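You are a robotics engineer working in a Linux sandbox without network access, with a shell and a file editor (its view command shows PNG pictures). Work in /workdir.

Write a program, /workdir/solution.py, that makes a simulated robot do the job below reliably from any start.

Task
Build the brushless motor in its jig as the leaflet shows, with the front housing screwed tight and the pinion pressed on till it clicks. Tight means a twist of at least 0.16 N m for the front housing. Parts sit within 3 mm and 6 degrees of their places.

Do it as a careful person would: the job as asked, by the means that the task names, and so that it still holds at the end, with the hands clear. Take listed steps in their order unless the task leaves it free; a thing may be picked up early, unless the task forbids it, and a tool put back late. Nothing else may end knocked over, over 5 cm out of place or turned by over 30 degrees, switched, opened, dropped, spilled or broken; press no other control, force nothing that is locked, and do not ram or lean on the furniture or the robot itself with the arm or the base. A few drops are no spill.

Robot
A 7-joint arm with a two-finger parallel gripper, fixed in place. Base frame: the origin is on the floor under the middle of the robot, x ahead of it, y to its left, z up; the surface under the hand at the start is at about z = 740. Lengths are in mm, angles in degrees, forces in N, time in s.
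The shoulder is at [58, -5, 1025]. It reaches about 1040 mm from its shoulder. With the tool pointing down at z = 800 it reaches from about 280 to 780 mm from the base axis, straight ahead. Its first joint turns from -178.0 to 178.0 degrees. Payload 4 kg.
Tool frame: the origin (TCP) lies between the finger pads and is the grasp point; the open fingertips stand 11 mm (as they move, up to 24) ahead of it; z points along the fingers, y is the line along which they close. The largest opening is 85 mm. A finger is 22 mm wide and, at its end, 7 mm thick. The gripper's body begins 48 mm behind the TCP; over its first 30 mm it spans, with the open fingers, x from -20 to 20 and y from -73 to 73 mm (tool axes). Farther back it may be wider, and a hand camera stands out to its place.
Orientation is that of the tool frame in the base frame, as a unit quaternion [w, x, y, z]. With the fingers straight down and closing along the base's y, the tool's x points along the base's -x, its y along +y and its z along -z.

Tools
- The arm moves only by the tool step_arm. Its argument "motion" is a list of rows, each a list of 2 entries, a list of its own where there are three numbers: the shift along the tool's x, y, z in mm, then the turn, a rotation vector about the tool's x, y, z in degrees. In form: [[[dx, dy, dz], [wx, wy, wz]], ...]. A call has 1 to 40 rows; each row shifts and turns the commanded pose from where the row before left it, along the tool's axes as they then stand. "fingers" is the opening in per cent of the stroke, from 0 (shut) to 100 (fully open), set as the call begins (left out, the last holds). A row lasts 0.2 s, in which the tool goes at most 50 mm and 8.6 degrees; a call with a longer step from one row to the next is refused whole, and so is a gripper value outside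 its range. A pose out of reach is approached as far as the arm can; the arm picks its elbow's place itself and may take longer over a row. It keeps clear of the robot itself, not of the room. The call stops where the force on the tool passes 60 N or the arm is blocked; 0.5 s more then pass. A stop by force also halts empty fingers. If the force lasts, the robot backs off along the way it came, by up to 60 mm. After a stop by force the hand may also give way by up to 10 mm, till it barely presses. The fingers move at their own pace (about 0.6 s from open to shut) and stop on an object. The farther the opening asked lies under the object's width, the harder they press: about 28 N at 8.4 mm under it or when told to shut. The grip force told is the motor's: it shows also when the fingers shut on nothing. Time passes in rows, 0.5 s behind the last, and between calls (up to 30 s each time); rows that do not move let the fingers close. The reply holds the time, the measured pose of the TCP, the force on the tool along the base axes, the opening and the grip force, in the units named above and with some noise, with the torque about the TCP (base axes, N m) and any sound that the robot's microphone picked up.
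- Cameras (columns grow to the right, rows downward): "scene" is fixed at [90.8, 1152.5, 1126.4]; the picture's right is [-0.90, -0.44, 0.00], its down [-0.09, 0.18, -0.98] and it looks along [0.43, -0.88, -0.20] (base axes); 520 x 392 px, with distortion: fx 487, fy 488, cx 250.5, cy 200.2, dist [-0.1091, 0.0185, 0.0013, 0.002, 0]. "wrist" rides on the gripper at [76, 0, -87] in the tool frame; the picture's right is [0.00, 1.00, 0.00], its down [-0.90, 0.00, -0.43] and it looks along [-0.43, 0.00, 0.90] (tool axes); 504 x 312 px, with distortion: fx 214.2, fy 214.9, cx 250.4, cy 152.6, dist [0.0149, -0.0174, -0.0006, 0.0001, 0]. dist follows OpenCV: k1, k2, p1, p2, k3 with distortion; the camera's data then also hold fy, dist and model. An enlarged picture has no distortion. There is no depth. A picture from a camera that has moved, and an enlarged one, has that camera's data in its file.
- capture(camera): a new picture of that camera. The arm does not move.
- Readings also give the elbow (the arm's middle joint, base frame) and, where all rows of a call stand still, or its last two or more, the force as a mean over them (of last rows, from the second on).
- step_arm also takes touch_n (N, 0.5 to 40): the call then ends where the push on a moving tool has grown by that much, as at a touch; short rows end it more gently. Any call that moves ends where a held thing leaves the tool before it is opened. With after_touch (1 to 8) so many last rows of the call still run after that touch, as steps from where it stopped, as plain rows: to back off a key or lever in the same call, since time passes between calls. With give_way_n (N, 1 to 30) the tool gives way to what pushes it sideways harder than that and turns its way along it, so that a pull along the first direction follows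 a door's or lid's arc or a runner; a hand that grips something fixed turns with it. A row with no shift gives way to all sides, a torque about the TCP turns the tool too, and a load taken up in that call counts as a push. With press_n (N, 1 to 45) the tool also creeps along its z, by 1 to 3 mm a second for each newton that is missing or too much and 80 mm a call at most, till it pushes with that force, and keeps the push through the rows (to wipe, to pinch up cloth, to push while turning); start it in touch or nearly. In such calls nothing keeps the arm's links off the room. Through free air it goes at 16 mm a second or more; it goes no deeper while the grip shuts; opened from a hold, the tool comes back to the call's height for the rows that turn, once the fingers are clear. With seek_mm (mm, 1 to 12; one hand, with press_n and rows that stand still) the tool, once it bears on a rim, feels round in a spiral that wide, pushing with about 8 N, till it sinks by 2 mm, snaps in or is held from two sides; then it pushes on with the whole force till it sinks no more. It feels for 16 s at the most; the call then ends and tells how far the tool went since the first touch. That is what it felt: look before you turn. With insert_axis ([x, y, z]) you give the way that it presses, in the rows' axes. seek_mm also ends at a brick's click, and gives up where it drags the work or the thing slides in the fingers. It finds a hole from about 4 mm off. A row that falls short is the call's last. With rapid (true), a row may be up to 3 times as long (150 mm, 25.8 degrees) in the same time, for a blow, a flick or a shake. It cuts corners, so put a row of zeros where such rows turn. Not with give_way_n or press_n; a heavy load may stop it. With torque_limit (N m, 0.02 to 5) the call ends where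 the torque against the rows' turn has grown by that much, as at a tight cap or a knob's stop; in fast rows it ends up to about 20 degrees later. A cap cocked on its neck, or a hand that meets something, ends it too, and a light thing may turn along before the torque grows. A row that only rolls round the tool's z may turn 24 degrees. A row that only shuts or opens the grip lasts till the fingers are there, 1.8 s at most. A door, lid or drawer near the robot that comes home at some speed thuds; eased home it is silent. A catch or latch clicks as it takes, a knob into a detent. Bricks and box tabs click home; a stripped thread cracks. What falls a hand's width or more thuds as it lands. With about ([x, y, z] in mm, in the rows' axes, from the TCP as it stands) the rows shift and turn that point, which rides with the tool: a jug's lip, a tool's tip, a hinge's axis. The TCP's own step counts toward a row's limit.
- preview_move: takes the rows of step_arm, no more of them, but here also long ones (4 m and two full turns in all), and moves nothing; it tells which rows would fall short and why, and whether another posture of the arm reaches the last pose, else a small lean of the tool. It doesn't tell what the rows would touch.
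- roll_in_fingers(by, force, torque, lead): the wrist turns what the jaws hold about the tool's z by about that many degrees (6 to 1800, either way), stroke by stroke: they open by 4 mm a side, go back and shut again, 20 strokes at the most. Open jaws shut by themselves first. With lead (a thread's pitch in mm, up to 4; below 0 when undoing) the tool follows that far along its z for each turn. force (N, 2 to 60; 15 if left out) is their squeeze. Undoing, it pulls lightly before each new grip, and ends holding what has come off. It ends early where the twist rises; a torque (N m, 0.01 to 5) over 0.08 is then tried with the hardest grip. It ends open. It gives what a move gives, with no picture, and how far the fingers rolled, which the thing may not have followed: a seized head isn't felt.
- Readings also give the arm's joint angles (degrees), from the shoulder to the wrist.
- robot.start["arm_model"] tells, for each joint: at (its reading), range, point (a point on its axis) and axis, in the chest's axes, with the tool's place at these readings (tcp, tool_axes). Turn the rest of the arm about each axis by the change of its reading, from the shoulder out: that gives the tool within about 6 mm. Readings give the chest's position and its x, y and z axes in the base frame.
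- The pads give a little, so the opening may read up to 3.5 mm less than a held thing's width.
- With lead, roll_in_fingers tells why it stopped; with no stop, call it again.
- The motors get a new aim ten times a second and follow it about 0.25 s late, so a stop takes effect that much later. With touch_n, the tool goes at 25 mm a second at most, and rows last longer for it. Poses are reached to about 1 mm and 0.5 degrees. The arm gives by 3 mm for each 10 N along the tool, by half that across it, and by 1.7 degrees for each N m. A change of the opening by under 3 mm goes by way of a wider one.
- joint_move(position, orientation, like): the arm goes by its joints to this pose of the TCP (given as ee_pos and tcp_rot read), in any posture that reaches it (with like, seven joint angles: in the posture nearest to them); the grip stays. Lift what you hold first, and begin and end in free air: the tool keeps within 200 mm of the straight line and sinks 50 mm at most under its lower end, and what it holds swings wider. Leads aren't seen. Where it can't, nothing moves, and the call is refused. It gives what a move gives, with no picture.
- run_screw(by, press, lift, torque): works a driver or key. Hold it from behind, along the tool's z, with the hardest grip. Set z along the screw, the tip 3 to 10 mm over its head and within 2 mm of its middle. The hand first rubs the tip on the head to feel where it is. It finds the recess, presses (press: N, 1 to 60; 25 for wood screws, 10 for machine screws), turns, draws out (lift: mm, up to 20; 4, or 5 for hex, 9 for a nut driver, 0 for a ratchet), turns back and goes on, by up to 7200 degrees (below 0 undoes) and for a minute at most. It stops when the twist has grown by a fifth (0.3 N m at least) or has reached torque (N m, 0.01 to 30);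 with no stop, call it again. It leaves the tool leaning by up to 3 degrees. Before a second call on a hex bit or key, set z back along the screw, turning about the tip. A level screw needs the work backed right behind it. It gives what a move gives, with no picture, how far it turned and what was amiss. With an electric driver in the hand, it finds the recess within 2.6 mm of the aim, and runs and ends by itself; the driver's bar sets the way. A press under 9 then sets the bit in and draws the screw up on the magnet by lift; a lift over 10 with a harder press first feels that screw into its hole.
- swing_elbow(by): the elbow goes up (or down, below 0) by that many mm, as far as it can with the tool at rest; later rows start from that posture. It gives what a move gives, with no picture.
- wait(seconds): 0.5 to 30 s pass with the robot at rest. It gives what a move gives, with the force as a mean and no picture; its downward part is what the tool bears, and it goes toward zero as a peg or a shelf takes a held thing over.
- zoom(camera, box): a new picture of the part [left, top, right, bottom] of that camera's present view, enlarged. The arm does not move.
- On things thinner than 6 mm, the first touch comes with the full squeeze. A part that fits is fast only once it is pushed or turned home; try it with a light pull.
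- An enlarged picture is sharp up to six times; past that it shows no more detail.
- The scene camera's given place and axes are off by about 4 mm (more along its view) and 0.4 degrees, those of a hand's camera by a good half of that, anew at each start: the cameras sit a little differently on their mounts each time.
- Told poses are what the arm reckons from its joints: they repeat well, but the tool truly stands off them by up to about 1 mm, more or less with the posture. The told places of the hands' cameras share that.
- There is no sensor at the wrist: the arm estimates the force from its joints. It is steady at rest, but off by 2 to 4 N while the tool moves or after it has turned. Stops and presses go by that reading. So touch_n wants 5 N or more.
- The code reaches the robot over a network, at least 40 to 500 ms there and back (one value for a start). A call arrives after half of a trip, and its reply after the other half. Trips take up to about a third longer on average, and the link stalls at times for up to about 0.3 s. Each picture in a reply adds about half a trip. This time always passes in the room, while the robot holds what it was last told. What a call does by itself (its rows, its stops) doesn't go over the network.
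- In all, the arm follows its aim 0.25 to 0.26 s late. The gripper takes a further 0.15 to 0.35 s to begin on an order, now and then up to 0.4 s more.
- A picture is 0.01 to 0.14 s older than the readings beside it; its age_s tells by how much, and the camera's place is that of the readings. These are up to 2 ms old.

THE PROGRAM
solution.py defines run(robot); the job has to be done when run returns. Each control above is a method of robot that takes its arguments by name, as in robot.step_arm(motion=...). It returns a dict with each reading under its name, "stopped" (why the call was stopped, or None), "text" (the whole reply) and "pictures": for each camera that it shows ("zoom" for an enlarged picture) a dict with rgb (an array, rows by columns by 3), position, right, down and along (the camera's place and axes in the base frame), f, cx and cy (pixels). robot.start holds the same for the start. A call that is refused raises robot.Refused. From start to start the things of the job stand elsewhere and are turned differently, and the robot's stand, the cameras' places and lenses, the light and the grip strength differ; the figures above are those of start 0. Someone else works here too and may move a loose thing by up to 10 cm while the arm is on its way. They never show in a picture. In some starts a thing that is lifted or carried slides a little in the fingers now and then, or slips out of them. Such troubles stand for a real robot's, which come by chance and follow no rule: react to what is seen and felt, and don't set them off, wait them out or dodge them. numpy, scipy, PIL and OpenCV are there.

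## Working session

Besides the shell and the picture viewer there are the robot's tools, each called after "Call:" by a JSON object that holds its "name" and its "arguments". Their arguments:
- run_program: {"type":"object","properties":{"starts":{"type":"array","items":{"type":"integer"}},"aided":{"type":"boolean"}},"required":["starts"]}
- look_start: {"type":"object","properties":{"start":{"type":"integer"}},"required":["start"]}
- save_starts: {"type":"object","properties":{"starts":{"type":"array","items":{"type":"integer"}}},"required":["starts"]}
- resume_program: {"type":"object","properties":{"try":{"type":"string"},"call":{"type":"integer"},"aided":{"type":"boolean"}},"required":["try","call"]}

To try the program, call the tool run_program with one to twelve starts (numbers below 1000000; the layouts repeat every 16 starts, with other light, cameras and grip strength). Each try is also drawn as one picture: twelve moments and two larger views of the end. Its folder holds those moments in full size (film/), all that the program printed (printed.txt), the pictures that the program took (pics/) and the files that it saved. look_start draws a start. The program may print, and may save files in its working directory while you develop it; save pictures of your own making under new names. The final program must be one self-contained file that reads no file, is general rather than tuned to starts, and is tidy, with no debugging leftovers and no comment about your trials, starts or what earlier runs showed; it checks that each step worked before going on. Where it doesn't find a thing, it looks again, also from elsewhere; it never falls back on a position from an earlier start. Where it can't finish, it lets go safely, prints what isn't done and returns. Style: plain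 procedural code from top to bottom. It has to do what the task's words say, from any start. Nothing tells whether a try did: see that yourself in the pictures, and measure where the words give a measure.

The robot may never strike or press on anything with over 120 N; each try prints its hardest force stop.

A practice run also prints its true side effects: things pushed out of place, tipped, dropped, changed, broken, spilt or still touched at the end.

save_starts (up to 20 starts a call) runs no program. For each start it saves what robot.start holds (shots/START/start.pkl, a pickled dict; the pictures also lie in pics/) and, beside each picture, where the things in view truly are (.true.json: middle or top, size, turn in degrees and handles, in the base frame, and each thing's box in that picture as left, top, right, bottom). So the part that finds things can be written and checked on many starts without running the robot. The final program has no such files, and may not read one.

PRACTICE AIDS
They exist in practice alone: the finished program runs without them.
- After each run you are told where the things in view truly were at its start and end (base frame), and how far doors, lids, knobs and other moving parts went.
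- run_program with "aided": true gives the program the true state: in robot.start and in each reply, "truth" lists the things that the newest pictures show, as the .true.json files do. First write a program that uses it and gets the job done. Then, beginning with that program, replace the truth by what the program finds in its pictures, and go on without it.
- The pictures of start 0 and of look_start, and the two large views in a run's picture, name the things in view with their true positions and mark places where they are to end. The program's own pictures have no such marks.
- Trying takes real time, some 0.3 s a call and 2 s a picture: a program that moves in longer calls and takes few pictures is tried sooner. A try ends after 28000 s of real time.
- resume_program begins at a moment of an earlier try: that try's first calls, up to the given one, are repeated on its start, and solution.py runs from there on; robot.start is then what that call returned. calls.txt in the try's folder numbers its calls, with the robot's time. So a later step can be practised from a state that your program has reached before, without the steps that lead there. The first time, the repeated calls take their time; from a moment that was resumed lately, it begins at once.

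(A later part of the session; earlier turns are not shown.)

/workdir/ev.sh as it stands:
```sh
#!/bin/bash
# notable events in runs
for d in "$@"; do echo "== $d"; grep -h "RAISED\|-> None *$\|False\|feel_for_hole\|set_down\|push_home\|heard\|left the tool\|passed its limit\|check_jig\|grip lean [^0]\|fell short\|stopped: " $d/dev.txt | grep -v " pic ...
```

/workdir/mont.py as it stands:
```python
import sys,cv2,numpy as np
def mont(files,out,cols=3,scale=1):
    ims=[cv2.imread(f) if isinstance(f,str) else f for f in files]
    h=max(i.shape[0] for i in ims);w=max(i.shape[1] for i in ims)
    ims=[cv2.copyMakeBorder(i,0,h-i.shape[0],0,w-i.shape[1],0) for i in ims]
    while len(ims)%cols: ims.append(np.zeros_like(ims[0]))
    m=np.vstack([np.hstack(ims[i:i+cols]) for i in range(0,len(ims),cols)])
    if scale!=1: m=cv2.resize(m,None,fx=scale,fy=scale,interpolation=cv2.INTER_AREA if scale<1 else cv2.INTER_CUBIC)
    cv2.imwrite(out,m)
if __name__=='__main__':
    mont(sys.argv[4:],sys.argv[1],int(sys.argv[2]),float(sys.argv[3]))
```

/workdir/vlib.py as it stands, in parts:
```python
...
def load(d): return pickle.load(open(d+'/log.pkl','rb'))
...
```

```bash
cd /workdir && ls runs | tail -30; W=260 ./ev.sh runs/016_start9 runs/016_start15 runs/016_start1 runs/016_start10
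```

```text
012_start108
012_start109
012_start110
012_start111
013_start112
013_start113
013_start114
013_start115
014_start0
014_start1
015_start10
015_start12
015_start2
015_start3
015_start4
015_start5
015_start6
015_start7
016_start1
016_start10
016_start11
016_start13
016_start14
016_start15
016_start19
016_start26
016_start29
016_start3
016_start8
016_start9
== runs/016_start9
 468.3 plan_grasp <heat sink [652.6, 459.8, 753.2] tilt 0.0 s 0.76 err[0.6, -0.2, 0.2] t0 y-116> -> <grip lean 10 slant 10 roll 34 open 74 cost 10>  
 552.0    #314 joint_move {'position': [570.8686509924306, 81.95272085282284, 901.4052196223854]} [605.6, -0.9, 857.7] F [-0.4, 2.2, 1.1] Mz 0.16 w 0.0 26.5 q [-1, 42, -1, 81, 1, 57, 47] stopped: the held thing left the tool; the commanded pose is now the meas
 553.1 aim_over_jig RAISED Again('the pinion slipped out of the fingers')
 553.1 insert RAISED Again('the pinion slipped out of the fingers')
 557.1 check_jig  -> None  
== runs/016_start15
 100.2 pick RAISED Again('the sensor disc is no longer where it was')
 109.6 check_jig  -> None  
 586.8    #286 joint_move {'position': [526.9713179247354, 133.53856168986476, 831.8712450210431]} [527.5, 133.4, 831.4] F [0.8, 0.0, -1.6] Mz 0.02 w 0.0 26.9 q [15, 38, 0, 95, 0, 47, 1] stopped: the held thing left the tool; the commanded pose is now the meas
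 589.3 aim_over_jig RAISED Again('the heat sink slipped out of the fingers')
 589.3 insert RAISED Again('the heat sink slipped out of the fingers')
 595.4 check_jig  -> None  
 622.8    #309 joint_move {'position': [565.6946199592983, 57.35356675194866, 849.6540478683585]} [565.5, 57.1, 849.7] F [0.5, -0.4, 0.6] Mz 0.0 w 0.0 26.1 q [6, 38, 0, 90, 0, 52, 0] stopped: the held thing left the tool; the commanded pose is now the measured
 625.4 aim_over_jig RAISED Again('the heat sink slipped out of the fingers')
 625.4 insert RAISED Again('the heat sink slipped out of the fingers')
 629.8 check_jig  -> None  
 744.9    #379 joint_move {'position': [599.7110408662597, -27.644765408147407, 899.9299545589402]} [622.8, -119.3, 865.8] F [1.3, 0.3, -0.6] Mz -0.05 w 0.0 26.8 q [-12, 45, 0, 73, 0, 62, 1] stopped: the held thing left the tool; the commanded pose is now the 
 745.9 aim_over_jig RAISED Again('the pinion slipped out of the fingers')
 745.9 insert RAISED Again('the pinion slipped out of the fingers')
 749.8 check_jig  -> None  
 760.4 plan_grasp <pinion [632.5, -135.6, 749.8] tilt 90.0 s 0.70 err[-0.5, -0.6, -0.2] t90 y-2> -> <grip lean 54 slant 36 roll -49 open 36 cost 62>  
 781.5 pick RAISED Again('the fingers met something beside the pinion')
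 789.4 check_jig  -> None  
 794.7 plan_grasp <pinion [632.5, -135.3, 748.8] tilt 90.0 s 0.51 err[-0.5, -0.3, -1.2] t90 y-2> -> None  
== runs/016_start1
  97.2    #54 step_arm {} [594.8, 170.7, 834.2] F [1.3, 0.1, -1.1] Mz -0.07 w 0.0 23.3 q [18, 46, 0, 78, 0, 56, 90] stopped in row 2: the held thing left the tool; the commanded pose is now the measured one
 100.1 lower_to RAISED Again('the sensor disc slipped out of the fingers')
 100.1 insert RAISED Again('the sensor disc slipped out of the fingers')
 104.9 check_jig  -> None  
 144.4    #86 joint_move {'position': [531.686901746866, 229.98160037230605, 867.5013221494763]} [532.1, 230.4, 868.0] F [0.2, 0.9, 0.6] Mz 0.12 w 0.0 22.7 q [25, 39, -1, 85, 1, 56, 93] stopped: the held thing left the tool; the commanded pose is now the measu
 146.6 aim_over_jig RAISED Again('the stator slipped out of the fingers')
 146.6 insert RAISED Again('the stator slipped out of the fingers')
 150.3 check_jig  -> None  
 176.3 plan_grasp <stator [503.8, 232.1, 756.7] tilt 90.0 s 0.59 err[-0.2, 0.1, -1.3] t90 y91> -> None  
== runs/016_start10
  83.5 plan_grasp <sensor disc [704.5, 349.1, 752.5] tilt 17.9 s 0.59 err[0.5, 0.1, -0.5] t18 y-13> -> <grip lean 22 slant 7 roll -1 open 32 cost 48>  
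 210.6 aim_over_jig RAISED Again("the jig isn't where it was")
 210.6 insert RAISED Again("the jig isn't where it was")
 214.2 check_jig  -> None  
 232.9 lower_to 43 -> False  
 242.8 feel_for_hole  -> None  
 301.1 plan_grasp <front housing [632.8, 50.6, 762.4] tilt 90.0 s 0.63 err[0.8, 0.6, -0.6] t90 y176> -> <grip lean 75 slant 15 roll 62 open 61 cost 91>  
 327.8 aim_over_jig  -> None  
 327.8 insert  -> False  
 346.1 set_down  -> None  
 372.6    #237 joint_move {'position': [609.1299362878947, 127.58900397520352, 926.1392996424264]} [609.0, 127.8, 925.7] F [-2.1, -0.3, 0.2] Mz -0.04 w 0.0 23.9 q [13, 40, -1, 71, 1, 69, 94] stopped: the held thing left the tool; the commanded pose is now the 
 374.6 aim_over_jig RAISED Again('the front housing slipped out of the fingers')
 374.6 insert RAISED Again('the front housing slipped out of the fingers')
 376.9 check_jig  -> None  
 407.8 plan_grasp <front housing [722.6, 106.8, 764.2] tilt 90.0 s 0.57 err[0.6, -0.2, 2.2] t90 y35> -> <grip lean -54 slant 36 roll -111 open 61 cost 65>  
 418.9 pick RAISED Again('the front housing is no longer where it was')
 425.9 check_jig  -> None  
 431.9 plan_grasp <front housing [722.6, 106.8, 764.1] tilt 90.0 s 0.56 err[0.6, -0.2, 2.1] t90 y35> -> <grip lean -54 slant 36 roll -111 open 61 cost 65>  
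 441.0 pick RAISED Again('the front housing is no longer where it was')
 448.0 check_jig  -> None  
 454.0 plan_grasp <front housing [722.6, 106.8, 764.3] tilt 90.0 s 0.57 err[0.6, -0.2, 2.3] t90 y35> -> <grip lean -54 slant 36 roll -111 open 61 cost 65>  
 462.9 pick RAISED Again('the front housing is no longer where it was')
 469.9 check_jig  -> None  
 475.9 plan_grasp <front housing [722.8, 106.7, 764.2] tilt 90.0 s 0.56 err[0.8, -0.3, 2.2] t90 y35> -> <grip lean -54 slant 36 roll -111 open 61 cost 64>  
 485.5 pick RAISED Again('the front housing is no longer where it was')
 492.6 check_jig  -> None  
 498.8 plan_grasp <front housing [722.6, 106.9, 764.0] tilt 90.0 s 0.57 err[0.6, -0.1, 2.0] t90 y35> -> <grip lean -54 slant 36 roll -111 open 61 cost 65>  
 509.2 pick RAISED Again('the front housing is no longer where it was')
 516.2 check_jig  -> None  
 522.4 plan_grasp <front housing [722.7, 106.7, 764.5] tilt 90.0 s 0.56 err[0.7, -0.3, 2.5] t90 y35> -> <grip lean -54 slant 36 roll -111 open 61 cost 65>  
 532.3 pick RAISED Again('the front housing is no longer where it was')
 539.2 check_jig  -> None  
 545.4 plan_grasp <front housing [723.0, 107.2, 762.6] tilt 90.0 s 0.51 err[1.0, 0.2, 0.6] t90 y35> -> None  
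```

```bash
cd /workdir && cat /tmp/t19.py; echo ------; cat vlib.py; echo ------; cat /tmp/t11.py; echo -----; cat /tmp/t8.py; echo ----; cat /tmp/t9.py; W=260 ./ev.sh runs/016_start11 runs/016_start13 runs/016_start14
```

```text
import re,glob,sys
import numpy as np
for d in sorted(glob.glob(sys.argv[1])):
    last=None
    for l in open(d+'/dev.txt'):
        m=re.search(r' (pick|see_hold) .*held <([a-z ]+) (\[.*?\]) tilt ([\d.]+).*err(\[.*?\]) t(\d+)',l)
        if not m: continue
        v=(m[2],np.array(eval(m[3])),float(m[4]),np.array(eval(m[5])),int(m[6]))
        if m[1]=='pick': last=v
        elif np.linalg.norm(v[1]-last[1])>1.2 or np.abs(v[3]).max()>1.4 or v[4]>2: print(d[5:],v[0],'pick',*last[1:],'| seen',*v[1:])
------
import pickle,glob,sys,time
sys.path.insert(0,'/workdir')
from mont import mont
for f in ['a_head','b_motion','c_shapes','d_vision']+[x for x in ['e_find','f_plan','g_job'] if glob.glob('/workdir/src/'+x+'.py')]:
    exec(compile(open('/workdir/src/'+f+'.py').read(),f+'.py','exec'))
S.mount=np.zeros(6); S.shoulder=np.array([60.,0,1025]); S.table=740.
NM={'motor jig':'jig','brass pinion':'pinion'}
def nm(n): return NM.get(n,n)
def load(d): return pickle.load(open(d+'/log.pkl','rb'))
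def vw(e): return make_view(e['pic'],e['p'],e['R'],e['width'])
def tr(e,n):
    for t in e['truth'] or []:
        if nm(t['name'])==n: return t
def from_truth(t):
    n=nm(t['name']); c=np.array(t['centre'],float)
    if n=='jig': return body(n,[c[0],c[1],740])
    return body(n,c-UP*SHAPES[n].height/2)
def draw(view,parts,others=(),k=2,details=True):
    im=cv2.resize(view.rgb[:,:,::-1].clip(0,255).astype(np.uint8),None,fx=k,fy=k,interpolation=cv2.INTER_CUBIC)
    for p in parts:
        P,N,_=contour(p,view,[o for o in list(others)+list(parts) if o is not p],details)
        if not len(P): continue
        px,cl=nearest_edges(view,P,N,max(1.6,0.6/pixel_size(view,middle(p))))
        for u,n,c in zip(project(view,P),N,cl):
            t=np.array([n[1],-n[0]])*1.5
            a,b=((u+0.5)*k-0.5-t*k)*16,((u+0.5)*k-0.5+t*k)*16
            cv2.line(im,tuple(a.astype(int).tolist()),tuple(b.astype(int).tolist()),(0,255,0) if c>0.4 else (255,0,255),1,cv2.LINE_AA,4)
    return im
RUNS=sorted(glob.glob('/workdir/runs/01[23]_start1??'))
def truths(d): return {nm(k):v for k,v in pickle.load(open(d+'/truth.pkl','rb')).items()}
def behind(T,p):
    j=T['jig']; return (np.array(p)-j['centre'])@heading(j['yaw']+90)
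------
exec(open('/workdir/vlib.py').read())
L=load(sys.argv[1]); idx=[int(a) for a in sys.argv[3:]]; n=sys.argv[2]
ims=[]
for i in idx:
    e=L[i]; S.mount=e['mount']; v=vw(e); t=tr(e,n)
    p=fit(from_truth(t),[v],(),(2,2,1,.1,.1)) if t else None
    print(i,p and (middle(p)-t['centre']).round(1),p and round(p.score,2), t and round(pixel_size(v,t['centre']),2))
    ims.append(cv2.resize(draw(v,[p] if p else []),(756,468)))
if len(ims)%2: ims.append(ims[0]*0)
cv2.imwrite('pics/a.png',np.vstack([np.hstack(ims[i:i+2]) for i in range(0,len(ims),2)]))
-----
exec(open('/workdir/vlib.py').read())
k=int(sys.argv[1])
for d in RUNS[k::2]:
    L=load(d); T=truths(d); S.survey=[vw(e) for e in L if e['tag']=='survey'][1:]; t=time.time(); S.bumps=[]; S.reply={'joint angles':[0,0,0,0,0,0,-90]}; S.held=None
    jig=from_truth(T['jig']); S.jig_axes=plate_axes(jig,S.survey); S.leaflet=leaflet_foot(jig,S.jig_axes,S.survey); lf=T['motor leaflet']
    out=['yaw %.1f foot %.0f/%.0f %.1f'%(wrap(bearing(S.jig_axes[:,0])-T['jig']['yaw']-90),(S.leaflet[0]-jig.p)@S.jig_axes[:,0],(S.leaflet[0]-lf['centre'])@heading(lf['yaw']+90),wrap(bearing(S.leaflet[1][:,0])-lf['yaw']-90))]
    S.things={'jig':jig}; S.done=[]
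    st=np.arange(-14,15,1.4); sh=grid(([1,0,0],st),([0,1,0],st),(UP,[-8,-4,0,4,9]))
    for n in STEPS:
        S.things[n]=from_truth(T[n])
        if T[n]['tilt']>1: S.things[n]=recognise(resting_poses(n,at_height(T[n]['centre'],748),True),[vw(e) for e in L if nm(e['tag'])==n],(),sh)
    for n in STEPS:
        g=plan_grasp(S.things[n]); s=n.split()[-1][:4]+(' NONE' if g is None else ' %d/%.0f r%.0f c%.0f%s'%(g.lean,angle(g.R[:,2],-UP),posture(g.p,g.R)[6],g.cost,'' if g.direct else ' RELOC'))
        if g and not g.direct:
            h=to_tool(S.things[n],g.p,g.R); s+=' %s spots %d'%(tilt_when_set_down(h,g.width)[0],len(list(free_spots(n,g.p))))
        out.append(s); S.things[n]=body(n,jig.p+STEPS[n].seat*UP); S.done.append(n)
    print(d[-3:],' | '.join(out),'%.0fs'%(time.time()-t),flush=True)
----
exec(open('/workdir/vlib.py').read())
d=[r for r in RUNS if r.endswith('115')][0]
L=load(d); T=truths(d); S.survey=[vw(e) for e in L if e['tag']=='survey'][1:]; t=time.time(); S.bumps=[]; S.reply={'joint angles':[0,0,0,0,0,0,-90]}; S.held=None
jig=from_truth(T['jig']); S.jig_axes=plate_axes(jig,S.survey); S.leaflet=leaflet_foot(jig,S.jig_axes,S.survey)
S.things={'jig':jig}; S.done=[]
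for n in STEPS: S.things[n]=from_truth(T[n])
for m in ['sensor disc','stator']:
    S.things[m]=body(m,jig.p+STEPS[m].seat*UP); S.done.append(m)
for g in list(grips(body('rotor',[500,-100,740])))[:9]:
    h=to_tool(body('rotor',[500,-100,740]),g.p,g.R); print(g.lean,round(np.degrees(np.arctan2(h.R[0,2],-h.R[2,2]))),end='; ')
print()
for place in ([444,-139,750],[480,60,750],[690,-300,750],[380,200,750],[740,-60,750]):
  out=[]
  for a in range(0,360,30):
    part=body('rotor',np.array(place)-36.65*heading(a),turn_onto(UP,heading(a))); S.things['rotor']=part
    g=plan_grasp(part); s='None' if g is None else '%d/%.0f'%(g.lean,g.cost)
    if g and not goes_straight_in(to_tool(part,g.p,g.R),1):
        h=to_tool(part,g.p,g.R); tilt,lift=tilt_when_set_down(h,g.width)
        for spot in free_spots('rotor',g.p):
            cost,p,R=best_placing(h,g.width,spot+lift*UP,50,obstacles('rotor'),TABLE-2,tilt)
            if cost<25: break
        q=from_tool(h,p,R); S.things['rotor']=q; g2=plan_grasp(q); s+='->%s'%(g2 and g2.lean)
    out.append(s)
  print(place,out)
== runs/016_start11
 524.2    #268 step_arm {'touch_n': 8} [621.5, 142.9, 804.0] F [-0.6, -0.4, -0.4] Mz -0.25 w 0.0 20.0 q [14, 50, 0, 75, 0, 55, 30] stopped in row 6: the held thing left the tool; the commanded pose is now the measured one
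 526.9 pick RAISED Again('the heat sink slipped out of the fingers')
 532.5 check_jig  -> None  
 613.3 pick RAISED Again('the pinion is no longer where it was')
 620.7 check_jig  -> None  
 670.2    #356 joint_move {'position': [659.6388423807687, -45.255309020610724, 915.9367907748352]} [659.9, -44.8, 915.3] F [-1.3, 0.5, -0.5] Mz -0.03 w 0.0 19.2 q [-4, 46, 0, 62, 0, 72, -92] heard: thud
 671.7    #357 joint_move {'position': [643.2677451844634, 64.92777819482563, 915.9367907748352]} [660.1, -45.3, 915.8] F [-1.0, 1.1, 0.0] Mz -0.04 w 0.0 19.7 q [-4, 46, 0, 62, 0, 73, -91] stopped: the held thing left the tool; the commanded pose is now the me
 672.8 aim_over_jig RAISED Again('the pinion slipped out of the fingers')
 672.8 insert RAISED Again('the pinion slipped out of the fingers')
 675.8 check_jig  -> None  
 692.5 plan_grasp <pinion [683.9, -130.9, 756.3] tilt 90.0 s 0.63 err[0.9, 0.1, -1.7] t90 y-39> -> <grip lean 54 slant 36 roll -64 open 36 cost 61>  
 714.7 aim_over_jig  -> None  
 714.7 insert  -> False  
 737.2 set_down  -> None  
 803.7 push_home <pinion [645.5, 19.5, 853.3] tilt 0.3 s 0.81 err[0.5, -0.5, 1.3] t0 y-10> -> None  
== runs/016_start13
 173.8    #111 joint_move {'position': [276.1106399847961, -516.1185429768755, 872.4457615822766]} [275.7, -516.2, 872.3] F [1.3, -1.7, -0.6] Mz -0.02 w 0.0 18.0 q [-68, 43, -1, 77, 1, 61, 91] stopped: the held thing left the tool; the commanded pose is now th
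 176.5 aim_over_jig RAISED Again('the rotor slipped out of the fingers')
 176.5 insert RAISED Again('the rotor slipped out of the fingers')
 176.5    #112 step_arm {} [275.6, -515.9, 872.3] F [2.0, -0.8, 0.1] Mz -0.05 w 0.0 18.3 q [-68, 42, -1, 77, 1, 61, 91] stopped in row 1: the held thing left the tool; the commanded pose is now the measured one
 183.6 check_jig  -> None  
 215.2 plan_grasp <rotor [324.1, -525.5, 748.1] tilt 90.0 s 0.47 err[0.1, -0.5, -1.9] t90 y-101> -> <grip lean -105 slant 15 roll -101 open 35 cost 241>  
 234.7 aim_over_jig  -> None  
 234.7 insert  -> False  
 249.4 set_down  -> None  
 253.5 plan_grasp <rotor [325.1, -449.9, 748.4] tilt 90.0 s 0.46 err[0.1, 0.1, -1.6] t90 y-64> -> <grip lean -90 slant 0 roll -96 open 21 cost 236>  
 273.2 aim_over_jig  -> None  
 273.2 insert  -> False  
 286.5 set_down  -> None  
 290.9 plan_grasp <rotor [366.2, -402.5, 749.1] tilt 90.0 s 0.46 err[0.2, -0.5, -0.9] t90 y-56> -> <grip lean -62 slant 28 roll -133 open 21 cost 45>  
 671.6 plan_grasp <pinion [234.3, -715.7, 755.4] tilt 0.0 s 0.81 err[0.3, -0.7, -0.6] t0 y-90> -> <grip lean 5 slant 5 roll 16 open 36 cost 6>  
 707.0 lower_to 110.50 -> False  
 709.4 feel_for_hole  -> None  
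== runs/016_start14
 139.4 pick RAISED Again('the stator is no longer where it was')
 144.7 check_jig  -> None  
 669.5 aim_over_jig RAISED Again('the pinion slipped out of the fingers')
 669.5 insert RAISED Again('the pinion slipped out of the fingers')
 669.5    #333 step_arm {} [669.1, 82.0, 901.1] F [2.4, 0.5, -0.6] Mz 0.11 w 0.0 30.5 q [8, 48, 0, 59, -1, 73, 49] stopped in row 1: the held thing left the tool; the commanded pose is now the measured one
 674.4 check_jig  -> None  
 698.0 plan_grasp <pinion [680.1, 34.8, 749.7] tilt 87.3 s 0.52 err[0.1, -0.2, -0.3] t90 y0> -> <grip lean 54 slant 33 roll -59 open 36 cost 60>  
 725.1 aim_over_jig  -> None  
 725.1 insert  -> False  
 728.4    #368 joint_move {'position': [641.5735364179106, 36.83897905850943, 831.7918718963774]} [641.6, 37.5, 830.8] F [0.5, 2.4, 0.6] Mz 0.21 w 0.0 31.3 q [5, 47, 1, 76, 0, 55, -91] stopped: the held thing left the tool; the commanded pose is now the measur
 730.6 set_down RAISED Again('the pinion slipped out of the fingers')
 735.3 check_jig  -> None  
 742.4 inspect pinion -> None  
 755.1 plan_grasp <pinion [570.5, 41.6, 750.1] tilt 90.0 s 0.60 err[-0.5, 0.6, 0.1] t90 y167> -> <grip lean 54 slant 36 roll -43 open 36 cost 62>  
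 779.2 aim_over_jig  -> None  
 779.2 insert  -> False  
 787.7    #404 joint_move {'position': [537.4099682774162, 37.248263545212424, 817.6170474095112]} [544.3, 32.5, 816.9] F [-3.6, 0.1, -1.0] Mz 0.27 w 0.0 31.0 q [15, 44, 2, 90, 18, 55, -128] stopped: the held thing left the tool; the commanded pose is now the 
 788.7 set_down RAISED Again('the pinion slipped out of the fingers')
 796.1 check_jig  -> None  
 803.9 plan_grasp <pinion [555.6, 24.8, 749.7] tilt 90.0 s 0.60 err[-0.4, -0.2, -0.3] t90 y-152> -> <grip lean 54 slant 36 roll -35 open 36 cost 62>  
 825.0 aim_over_jig  -> None  
 825.0 insert  -> False  
 848.6 set_down  -> None  
```

```bash
cd /workdir && python /tmp/t19.py 'runs/01[456]_*'; echo; awk '$1>520' runs/016_start9/dev.txt | cut -c1-260 | head -70
```

```text
014_start0 rotor pick [ 0.6  0.  36.6] 179.6 [1.3 0.4 1. ] 0 | seen [ 0.6 -0.1 36.6] 180.0 [1.4 0.3 1.7] 0
015_start10 sensor disc pick [-5.   0.  27.7] 158.2 [-0.5  0.5 -1.1] 18 | seen [-4.7 -0.2 28. ] 158.2 [0.5 0.4 0.8] 3
015_start10 stator pick [ 0.3  0.  25.3] 179.9 [-1.   0.8 -2. ] 0 | seen [ 0.1  0.  25.1] 179.7 [-0.6  1.3 -1.5] 0
015_start10 rotor pick [ 0.2  0.  36.7] 179.9 [ 0.3  0.3 -1.2] 0 | seen [-2.  -0.2 45.8] 163.8 [-0.3  3.4 -7.6] 1
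015_start10 cooling fan pick [-0.1  0.  20.3] 180.0 [0.5 0.6 0.4] 1 | seen [-0.6 -0.1 21.9] 179.7 [ 0.4  0.6 -0.6] 1
015_start10 heat sink pick [-0.1  0.  19.9] 179.8 [ 0.2  0.3 -0.6] 0 | seen [-0.4 -0.  28.6] 178.3 [0.1 0.7 0.3] 1
015_start12 rotor pick [ 0.4  0.  36.9] 179.8 [-0.2 -0.3 -1.2] 0 | seen [ 0.1 -0.2 44.7] 166.6 [ 0.1  0.3 -8.3] 0
015_start3 rotor pick [-24.2   0.   16.1] 89.9 [ 2.7  0.5 -1. ] 90 | seen [-24.2   0.   16.1] 89.9 [ 0.2 -0.4 -2.2] 2
015_start4 rotor pick [-0.8  0.  36.5] 180.0 [0.9 0.8 0.7] 0 | seen [-1.5 -0.  46.1] 164.0 [ 0.2  0.4 -8. ] 0
015_start5 rotor pick [-1.8  0.  37.6] 175.0 [-1.   0.5 -0.4] 0 | seen [-2.7 -0.4 46.7] 173.9 [ 0.   0.6 -9.3] 0
016_start10 stator pick [ 0.3  0.  24. ] 179.6 [-1.   0.3 -1.1] 0 | seen [ 0.1  0.2 23.9] 179.5 [-0.2  1.3 -1.5] 0
016_start10 rotor pick [ 0.2  0.  36.9] 179.8 [ 0.3  1.  -2. ] 0 | seen [-1.2  0.1 44.9] 175.3 [-0.4  2.1 -9.3] 0
016_start10 rotor pick [ 0.2  0.  36.9] 179.8 [ 0.3  1.  -2. ] 0 | seen [-0.8 -0.7 45.2] 175.3 [-0.7  1.6 -9.5] 4
016_start11 pinion pick [ 0.4  0.  22.4] 180.0 [ 0.3  0.2 -0.8] 0 | seen [-0.6  0.3 23.1] 176.5 [-0.1  1.  -1.7] 0
016_start13 sensor disc pick [ 0.2  0.  24.7] 180.0 [ 0.8  0.5 -0.7] 0 | seen [-0.2  0.1 27.3] 179.4 [0.1 0.1 0.6] 2
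016_start13 pinion pick [-1.6  0.  22.9] 174.9 [ 0.5  0.5 -0.4] 0 | seen [-2.3  0.  23.9] 172.0 [-0.9  1.  -1.4] 0
016_start15 stator pick [-0.4  0.  25.7] 179.9 [ 0.   0.5 -0.9] 0 | seen [-0.3 -0.3 25.9] 179.7 [ 0.5  0.9 -1.5] 1
016_start19 stator pick [-0.  0. 26.] 179.9 [ 0.9 -0.5 -0.4] 0 | seen [-0.3 -0.4 25.8] 179.9 [ 0.  -1.6 -0.4] 0
016_start29 stator pick [ 0.2  0.  25.4] 179.9 [-0.4  0.4  0.3] 0 | seen [ 0.7 -0.8 27.1] 178.9 [-0.3 -0.3 -0.9] 0

 520.8 insert  -> True  
 524.6    #292 zoom 61
 526.6    #294 zoom 62
 526.6 look_at_build heat sink -> <heat sink [595.2, 120.6, 790.6] tilt 0.3 s 0.74 err[0.2, 0.6, 0.6] t0 y-147>  
 530.3    #297 zoom 63
 532.4    #299 zoom 64
 532.4 inspect pinion -> <pinion [643.1, -113.8, 756.2] tilt 0.0 s 0.83 err[0.1, 0.2, 0.2] t0 y33> (1.9s) 
 532.4 plan_grasp <pinion [643.1, -113.8, 756.2] tilt 0.0 s 0.83 err[0.1, 0.2, 0.2] t0 y33> -> <grip lean 0 slant 0 roll 45 open 36 cost 1>  
 532.4    #300 step_arm {'fingers': 42.35294117647059} [633.4, -118.9, 870.3] F [0.8, 1.1, -0.5] Mz -0.18 w 36.5 0.1 q [-12, 46, 0, 70, 0, 64, 46]
 538.4    #302 zoom 65
 538.4 find_again <pinion [643.1, -113.8, 756.2] tilt 0.0 s 0.83 err[0.1, 0.2, 0.2] t0 y33> -> <pinion [643.1, -113.8, 756.1] tilt 0.0 s 0.81 err[0.1, 0.2, 0.1] t0 y33>  
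 539.6    #304 step_arm {'touch_n': 7} [643.3, -113.9, 778.1] F [0.2, -1.1, -0.3] Mz -0.03 w 36.5 0.1 q [-11, 54, 0, 72, 0, 54, 45]
 542.1    #305 zoom 66
 542.1 find_again <pinion [643.1, -113.8, 756.1] tilt 0.0 s 0.81 err[0.1, 0.2, 0.1] t0 y33> -> <pinion [642.9, -113.9, 756.1] tilt 0.0 s 0.78 err[-0.1, 0.1, 0.1] t0 y33>  
 546.8    #311 step_arm {'fingers': 0.0} [642.7, -114.1, 778.1] F [-1.4, -0.6, -0.5] Mz -0.07 w 20.1 36.1 q [-11, 54, 0, 72, 0, 54, 45]
 548.6    #312 step_arm {'touch_n': 8} [642.4, -114.4, 800.2] F [0.0, -0.5, -2.4] Mz -0.03 w 20.1 36.0 q [-12, 52, 0, 72, 0, 56, 45]
 550.5 pick  -> None  held <pinion [0.3, 0.0, 22.0] tilt 180.0 s 0.00> world <pinion [642.7, -114.2, 778.2] tilt 0.0 s 0.00 err[-0.3, -0.2, 0.2] t0 y33>
 552.0    #314 joint_move {'position': [570.8686509924306, 81.95272085282284, 901.4052196223854]} [605.6, -0.9, 857.7] F [-0.4, 2.2, 1.1] Mz 0.16 w 0.0 26.5 q [-1, 42, -1, 81, 1, 57, 47] stopped: the held thing left the tool; the commanded pose is now the meas
 553.1 aim_over_jig RAISED Again('the pinion slipped out of the fingers')
 553.1 insert RAISED Again('the pinion slipped out of the fingers')
 557.1    #317 zoom 67
 557.1 check_jig  -> None  
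 560.3    #320 zoom 68
 562.2    #322 zoom 69
 562.2 inspect pinion -> None (1.7s) 
 572.7    #325 zoom 70
 572.7 candidates pinion -> [<pinion [565.9, 20.7, 753.8] tilt 1.2 s 0.43 err[2.9, -0.3, 3.8] t90 y162>]  
 577.4    #328 zoom 71
 579.3    #330 zoom 72
 579.3 inspect pinion -> None (1.9s) 
 584.7    #333 zoom 73
 588.2    #336 zoom 74
 588.2 candidates pinion -> [<pinion [569.0, 20.7, 756.3] tilt 84.1 s 0.54 err[6.0, -0.3, 6.3] t90 y162>]  
 593.0    #339 zoom 75
 594.9    #341 zoom 76
 594.9 inspect pinion -> None (2.1s) 
 605.0    #346 zoom 77
 608.5    #349 zoom 78
 611.1    #352 zoom 79
 613.7    #355 zoom 80
 616.3    #358 zoom 81
 619.0    #361 zoom 82
 622.4    #364 zoom 83
 625.2    #367 zoom 84
 628.0    #370 zoom 85
 628.0 candidates pinion -> [<pinion [566.8, 16.8, 754.5] tilt 2.4 s 0.51 err[3.8, -4.2, 4.5] t90 y162>] (3.0s) 
 640.8    #376 zoom 86
 642.8    #378 zoom 87
 642.8 inspect pinion -> None (1.8s) 
 653.3    #384 zoom 88
 657.0    #387 zoom 89
 659.9    #390 zoom 90
 662.8    #393 zoom 91
 665.7    #396 zoom 92
 668.9    #399 zoom 93
 672.0    #402 zoom 94
 672.0 candidates pinion -> [<pinion [561.9, 20.0, 753.9] tilt 1.2 s 0.56 err[-1.1, -1.0, 3.9] t90 y162>] (1.6s) 
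 680.7    #407 zoom 95
 682.6    #409 zoom 96
 682.6 inspect pinion -> None (1.6s) 
 685.7    #411 zoom 97
 687.6    #413 zoom 98
 687.6 inspect pinion -> None (3.4s) 
 693.1 mount [-0.04 -1.19 -0.42  0.02 -0.03  0.  ]
```

```bash
cd /workdir && awk '$1>640 && $1<800' runs/016_start14/dev.txt | cut -c1-300 | head -90; ls runs/016_start14; sed -n 325,336p runs/016_start14/calls.txt | cut -c1-400
```

```text
 640.6    #313 zoom 68
 640.6 inspect pinion -> <pinion [702.8, -156.6, 755.9] tilt 0.0 s 0.83 err[-0.2, 0.4, -0.1] t0 y-20> (1.7s) 
 640.6 plan_grasp <pinion [702.8, -156.6, 755.9] tilt 0.0 s 0.83 err[-0.2, 0.4, -0.1] t0 y-20> -> <grip lean 0 slant 0 roll 45 open 36 cost 1>  
 640.6    #314 step_arm {'fingers': 42.35294117647059} [695.8, -162.8, 870.0] F [-0.6, 0.8, -0.7] Mz -0.07 w 36.0 0.0 q [-14, 57, 0, 48, 0, 76, 46]
 646.5    #316 zoom 69
 646.5 find_again <pinion [702.8, -156.6, 755.9] tilt 0.0 s 0.83 err[-0.2, 0.4, -0.1] t0 y-20> -> <pinion [702.7, -156.8, 755.9] tilt 0.0 s 0.82 err[-0.3, 0.2, -0.1] t0 y-20>  
 652.5    #322 step_arm {'touch_n': 7} [702.7, -156.3, 778.0] F [-0.8, 0.7, 0.6] Mz 0.11 w 36.0 0.2 q [-14, 63, 0, 51, 0, 66, 45]
 655.2    #323 zoom 70
 655.2 find_again <pinion [702.7, -156.8, 755.9] tilt 0.0 s 0.82 err[-0.3, 0.2, -0.1] t0 y-20> -> <pinion [703.0, -157.4, 755.9] tilt 0.0 s 0.80 err[-0.0, -0.4, -0.1] t0 y-20>  
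 661.4    #329 step_arm {'fingers': 0.0} [702.6, -157.4, 778.0] F [-1.0, 0.1, 0.1] Mz 0.17 w 19.6 38.9 q [-14, 63, 0, 51, 0, 66, 46]
 663.5    #330 step_arm {'touch_n': 8} [702.6, -157.2, 800.1] F [1.0, 0.2, -1.3] Mz -0.2 w 19.6 38.8 q [-14, 61, 0, 50, 0, 68, 45]
 665.6 pick  -> None  held <pinion [0.3, 0.0, 22.1] tilt 179.9 s 0.00> world <pinion [702.8, -157.0, 778.0] tilt 0.1 s 0.00 err[-0.2, -0.0, -0.0] t0 y-20>
 669.5 aim_over_jig RAISED Again('the pinion slipped out of the fingers')
 669.5 insert RAISED Again('the pinion slipped out of the fingers')
 669.5    #333 step_arm {} [669.1, 82.0, 901.1] F [2.4, 0.5, -0.6] Mz 0.11 w 0.0 30.5 q [8, 48, 0, 59, -1, 73, 49] stopped in row 1: the held thing left the tool; the commanded pose is now the measured one
 674.4    #336 zoom 71
 674.4 check_jig  -> None  
 677.1    #338 zoom 72
 679.7    #340 zoom 73
 679.7 inspect pinion -> None (1.8s) 
 690.8    #343 zoom 74
 690.8 candidates pinion -> [<pinion [679.0, 35.2, 755.9] tilt 89.5 s 0.51 err[-1.0, 0.2, 5.9] t90 y0>]  
 695.4    #346 zoom 75
 698.0    #348 zoom 76
 698.0 inspect pinion -> <pinion [680.1, 34.8, 749.7] tilt 87.3 s 0.52 err[0.1, -0.2, -0.3] t90 y0> (2.5s) 
 698.0 plan_grasp <pinion [680.1, 34.8, 749.7] tilt 87.3 s 0.52 err[0.1, -0.2, -0.3] t90 y0> -> <grip lean 54 slant 33 roll -59 open 36 cost 60>  
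 698.0    #349 step_arm {'fingers': 42.35294117647059} [678.6, 45.8, 869.7] F [-1.0, 0.3, -0.5] Mz 0.06 w 36.0 0.0 q [5, 51, 3, 60, -2, 70, -90]
 708.5    #353 zoom 77
 708.5 find_again <pinion [680.1, 34.8, 749.7] tilt 87.3 s 0.52 err[0.1, -0.2, -0.3] t90 y0> -> <pinion [679.6, 35.2, 749.7] tilt 87.3 s 0.82 err[-0.4, 0.2, -0.3] t90 y0>  
 714.5    #359 step_arm {'touch_n': 7} [680.2, 12.3, 766.8] F [1.2, -1.7, -0.1] Mz 0.02 w 36.0 0.1 q [-15, 65, -1, 59, -34, 70, -59]
 717.2    #360 zoom 78
 717.2 find_again <pinion [679.6, 35.2, 749.7] tilt 87.3 s 0.82 err[-0.4, 0.2, -0.3] t90 y0> -> <pinion [679.6, 35.4, 749.8] tilt 87.3 s 0.81 err[-0.4, 0.4, -0.2] t90 y0>  
 721.0    #364 step_arm {'fingers': 0.0} [679.5, 12.4, 766.7] F [-1.0, -1.9, -1.0] Mz -0.2 w 19.6 38.8 q [-15, 65, -1, 60, -34, 69, -59]
 723.0    #365 step_arm {'touch_n': 8} [679.4, 12.1, 788.7] F [0.1, 0.9, -0.3] Mz 0.06 w 19.6 39.3 q [-15, 63, -1, 60, -34, 70, -60]
 725.1 pick  -> None  held <pinion [-10.0, 0.0, 26.8] tilt 125.9 s 0.00> world <pinion [679.2, 35.1, 771.8] tilt 87.3 s 0.00 err[0.2, 0.1, -0.2] t90 y0>
 725.1 aim_over_jig  -> None  
 725.1 insert  -> False  
 728.4    #368 joint_move {'position': [641.5735364179106, 36.83897905850943, 831.7918718963774]} [641.6, 37.5, 830.8] F [0.5, 2.4, 0.6] Mz 0.21 w 0.0 31.3 q [5, 47, 1, 76, 0, 55, -91] stopped: the held thing left the tool; the commanded pose is now the measured one
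 730.6 set_down RAISED Again('the pinion slipped out of the fingers')
 735.3    #371 zoom 79
 735.3 check_jig  -> None  
 739.7    #374 zoom 80
 742.4    #376 zoom 81
 742.4 inspect pinion -> None  
 747.5    #379 zoom 82
 747.5 candidates pinion -> [<pinion [573.8, 40.6, 754.2] tilt 1.3 s 0.42 err[2.8, -0.4, 4.2] t90 y167>]  
 752.7    #382 zoom 83
 755.1    #384 zoom 84
 755.1 inspect pinion -> <pinion [570.5, 41.6, 750.1] tilt 90.0 s 0.60 err[-0.5, 0.6, 0.1] t90 y167> (1.5s) 
 755.1 plan_grasp <pinion [570.5, 41.6, 750.1] tilt 90.0 s 0.60 err[-0.5, 0.6, 0.1] t90 y167> -> <grip lean 54 slant 36 roll -43 open 36 cost 62>  
 755.1    #385 step_arm {'fingers': 42.35294117647059} [572.7, 50.7, 869.5] F [-0.1, 1.2, -0.2] Mz 0.27 w 36.0 0.0 q [6, 38, 0, 87, 0, 56, -91]
 765.0    #389 zoom 85
 765.0 find_again <pinion [570.5, 41.6, 750.1] tilt 90.0 s 0.60 err[-0.5, 0.6, 0.1] t90 y167> -> <pinion [570.7, 41.7, 750.1] tilt 90.0 s 0.82 err[-0.3, 0.7, 0.1] t90 y167>  
 767.8    #392 step_arm {'touch_n': 7} [565.3, 17.8, 766.7] F [1.8, 0.0, 0.0] Mz 0.42 w 36.0 0.1 q [-21, 52, -3, 98, -49, 47, -44]
 770.4    #393 zoom 86
 770.4 find_again <pinion [570.7, 41.7, 750.1] tilt 90.0 s 0.82 err[-0.3, 0.7, 0.1] t90 y167> -> <pinion [570.7, 41.7, 750.1] tilt 90.0 s 0.83 err[-0.3, 0.7, 0.1] t90 y167>  
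 775.3    #398 step_arm {'fingers': 0.0} [564.9, 17.8, 766.4] F [1.4, -0.5, -0.8] Mz 0.45 w 19.2 39.0 q [-21, 52, -3, 98, -50, 47, -44]
 777.1    #399 step_arm {'touch_n': 8} [564.8, 18.0, 788.7] F [-1.5, -0.5, -0.8] Mz -0.44 w 19.2 38.7 q [-20, 49, -2, 98, -49, 49, -47]
 779.2 pick  -> None  held <pinion [-10.3, 0.0, 27.6] tilt 126.0 s 0.00> world <pinion [570.6, 41.9, 772.4] tilt 90.0 s 0.00 err[-0.4, -0.1, 0.4] t90 y167>
 779.2 aim_over_jig  -> None  
 779.2 insert  -> False  
 787.7    #404 joint_move {'position': [537.4099682774162, 37.248263545212424, 817.6170474095112]} [544.3, 32.5, 816.9] F [-3.6, 0.1, -1.0] Mz 0.27 w 0.0 31.0 q [15, 44, 2, 90, 18, 55, -128] stopped: the held thing left the tool; the commanded pose is now the measured one
 788.7 set_down RAISED Again('the pinion slipped out of the fingers')
 796.1    #408 zoom 87
 796.1 check_jig  -> None  
calls.txt
dev.txt
film
film.png
log.pkl
pics
printed.txt
solution.py
325 658.0 s step_arm
326 659.0 s step_arm
327 660.3 s step_arm
328 661.4 s step_arm
329 663.5 s step_arm
330 665.6 s step_arm
331 668.0 s joint_move
332 669.5 s joint_move
333 670.6 s step_arm
334 673.0 s step_arm
335 674.4 s joint_move
336 674.8 s zoom
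```

```bash
cd /workdir && cat > /tmp/v1.py <<'E'
exec(open('/workdir/vlib.py').read())
ims=[]
for a in sys.argv[1:]:
    d,idx=a.split(':'); L=load('runs/'+d)
    for i in idx.split(','):
        im=L[int(i)]['pic']['rgb'][:,:,::-1].copy(); im=cv2.resize(im,(504,312)); cv2.putText(im,d[4:]+' '+i,(5,15),0,0.5,(255,0,255),1); ims.append(im)
while len(ims)%3: ims.append(ims[0]*0)
cv2.imwrite('pics/a.png',np.vstack([np.hstack(ims[i:i+3]) for i in range(0,len(ims),3)]))
E
grep -n "zoom\|inspect" runs/016_start15/dev.txt | tail -12 | cut -c1-150; grep -n "zoom\|inspect" runs/016_start1/dev.txt | tail -8| cut -c1-150;  grep -n "zoom\|inspect\|find_again" runs/016_start10/dev.txt | tail -12| cut -c1-250
```

```text
278: 735.8    #373 zoom 87
286: 749.8    #382 zoom 88
288: 752.6    #384 zoom 89
289: 755.0    #386 zoom 90
290: 758.0    #388 zoom 91
291: 760.4    #390 zoom 92
292: 760.4 inspect pinion -> <pinion [632.5, -135.6, 749.8] tilt 90.0 s 0.70 err[-0.5, -0.6, -0.2] t90 y-2> (3.2s) 
295: 770.8    #395 zoom 93
299: 789.4    #406 zoom 94
301: 792.3    #408 zoom 95
302: 794.7    #410 zoom 96
303: 794.7 inspect pinion -> <pinion [632.5, -135.3, 748.8] tilt 90.0 s 0.51 err[-0.5, -0.3, -1.2] t90 y-2> (2.0s) 
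64: 150.3    #89 zoom 23
66: 152.8    #91 zoom 24
67: 154.9    #93 zoom 25
68: 154.9 inspect stator -> None (2.1s) 
69: 168.2    #96 zoom 26
71: 174.2    #99 zoom 27
72: 176.3    #101 zoom 28
73: 176.3 inspect stator -> <stator [503.8, 232.1, 756.7] tilt 90.0 s 0.59 err[-0.2, 0.1, -1.3] t90 y91> (2.0s) 
221: 507.8    #312 zoom 74
222: 507.8 find_again <front housing [722.6, 106.9, 764.0] tilt 90.0 s 0.57 err[0.6, -0.1, 2.0] t90 y35> -> <front housing [721.5, 108.4, 764.0] tilt 90.0 s 0.35 err[-0.5, 1.4, 2.0] t90 y35>  
224: 516.2    #317 zoom 75
226: 519.8    #320 zoom 76
227: 522.4    #322 zoom 77
228: 522.4 inspect front housing -> <front housing [722.7, 106.7, 764.5] tilt 90.0 s 0.56 err[0.7, -0.3, 2.5] t90 y35> (2.4s) 
230: 530.9    #326 zoom 78
231: 530.9 find_again <front housing [722.7, 106.7, 764.5] tilt 90.0 s 0.56 err[0.7, -0.3, 2.5] t90 y35> -> <front housing [721.3, 108.7, 764.4] tilt 90.0 s 0.33 err[-0.7, 1.7, 2.4] t90 y35>  
233: 539.2    #331 zoom 79
235: 543.0    #334 zoom 80
236: 545.4    #336 zoom 81
237: 545.4 inspect front housing -> <front housing [723.0, 107.2, 762.6] tilt 90.0 s 0.51 err[1.0, 0.2, 0.6] t90 y35> (2.0s) 
```

```bash
cd /workdir && rm -f pics/a.png && python /tmp/v1.py 016_start9:70,71,72 016_start15:91,92,93 016_start1:26,27,28 016_start10:76,77,78
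```

```text
(no output)
```

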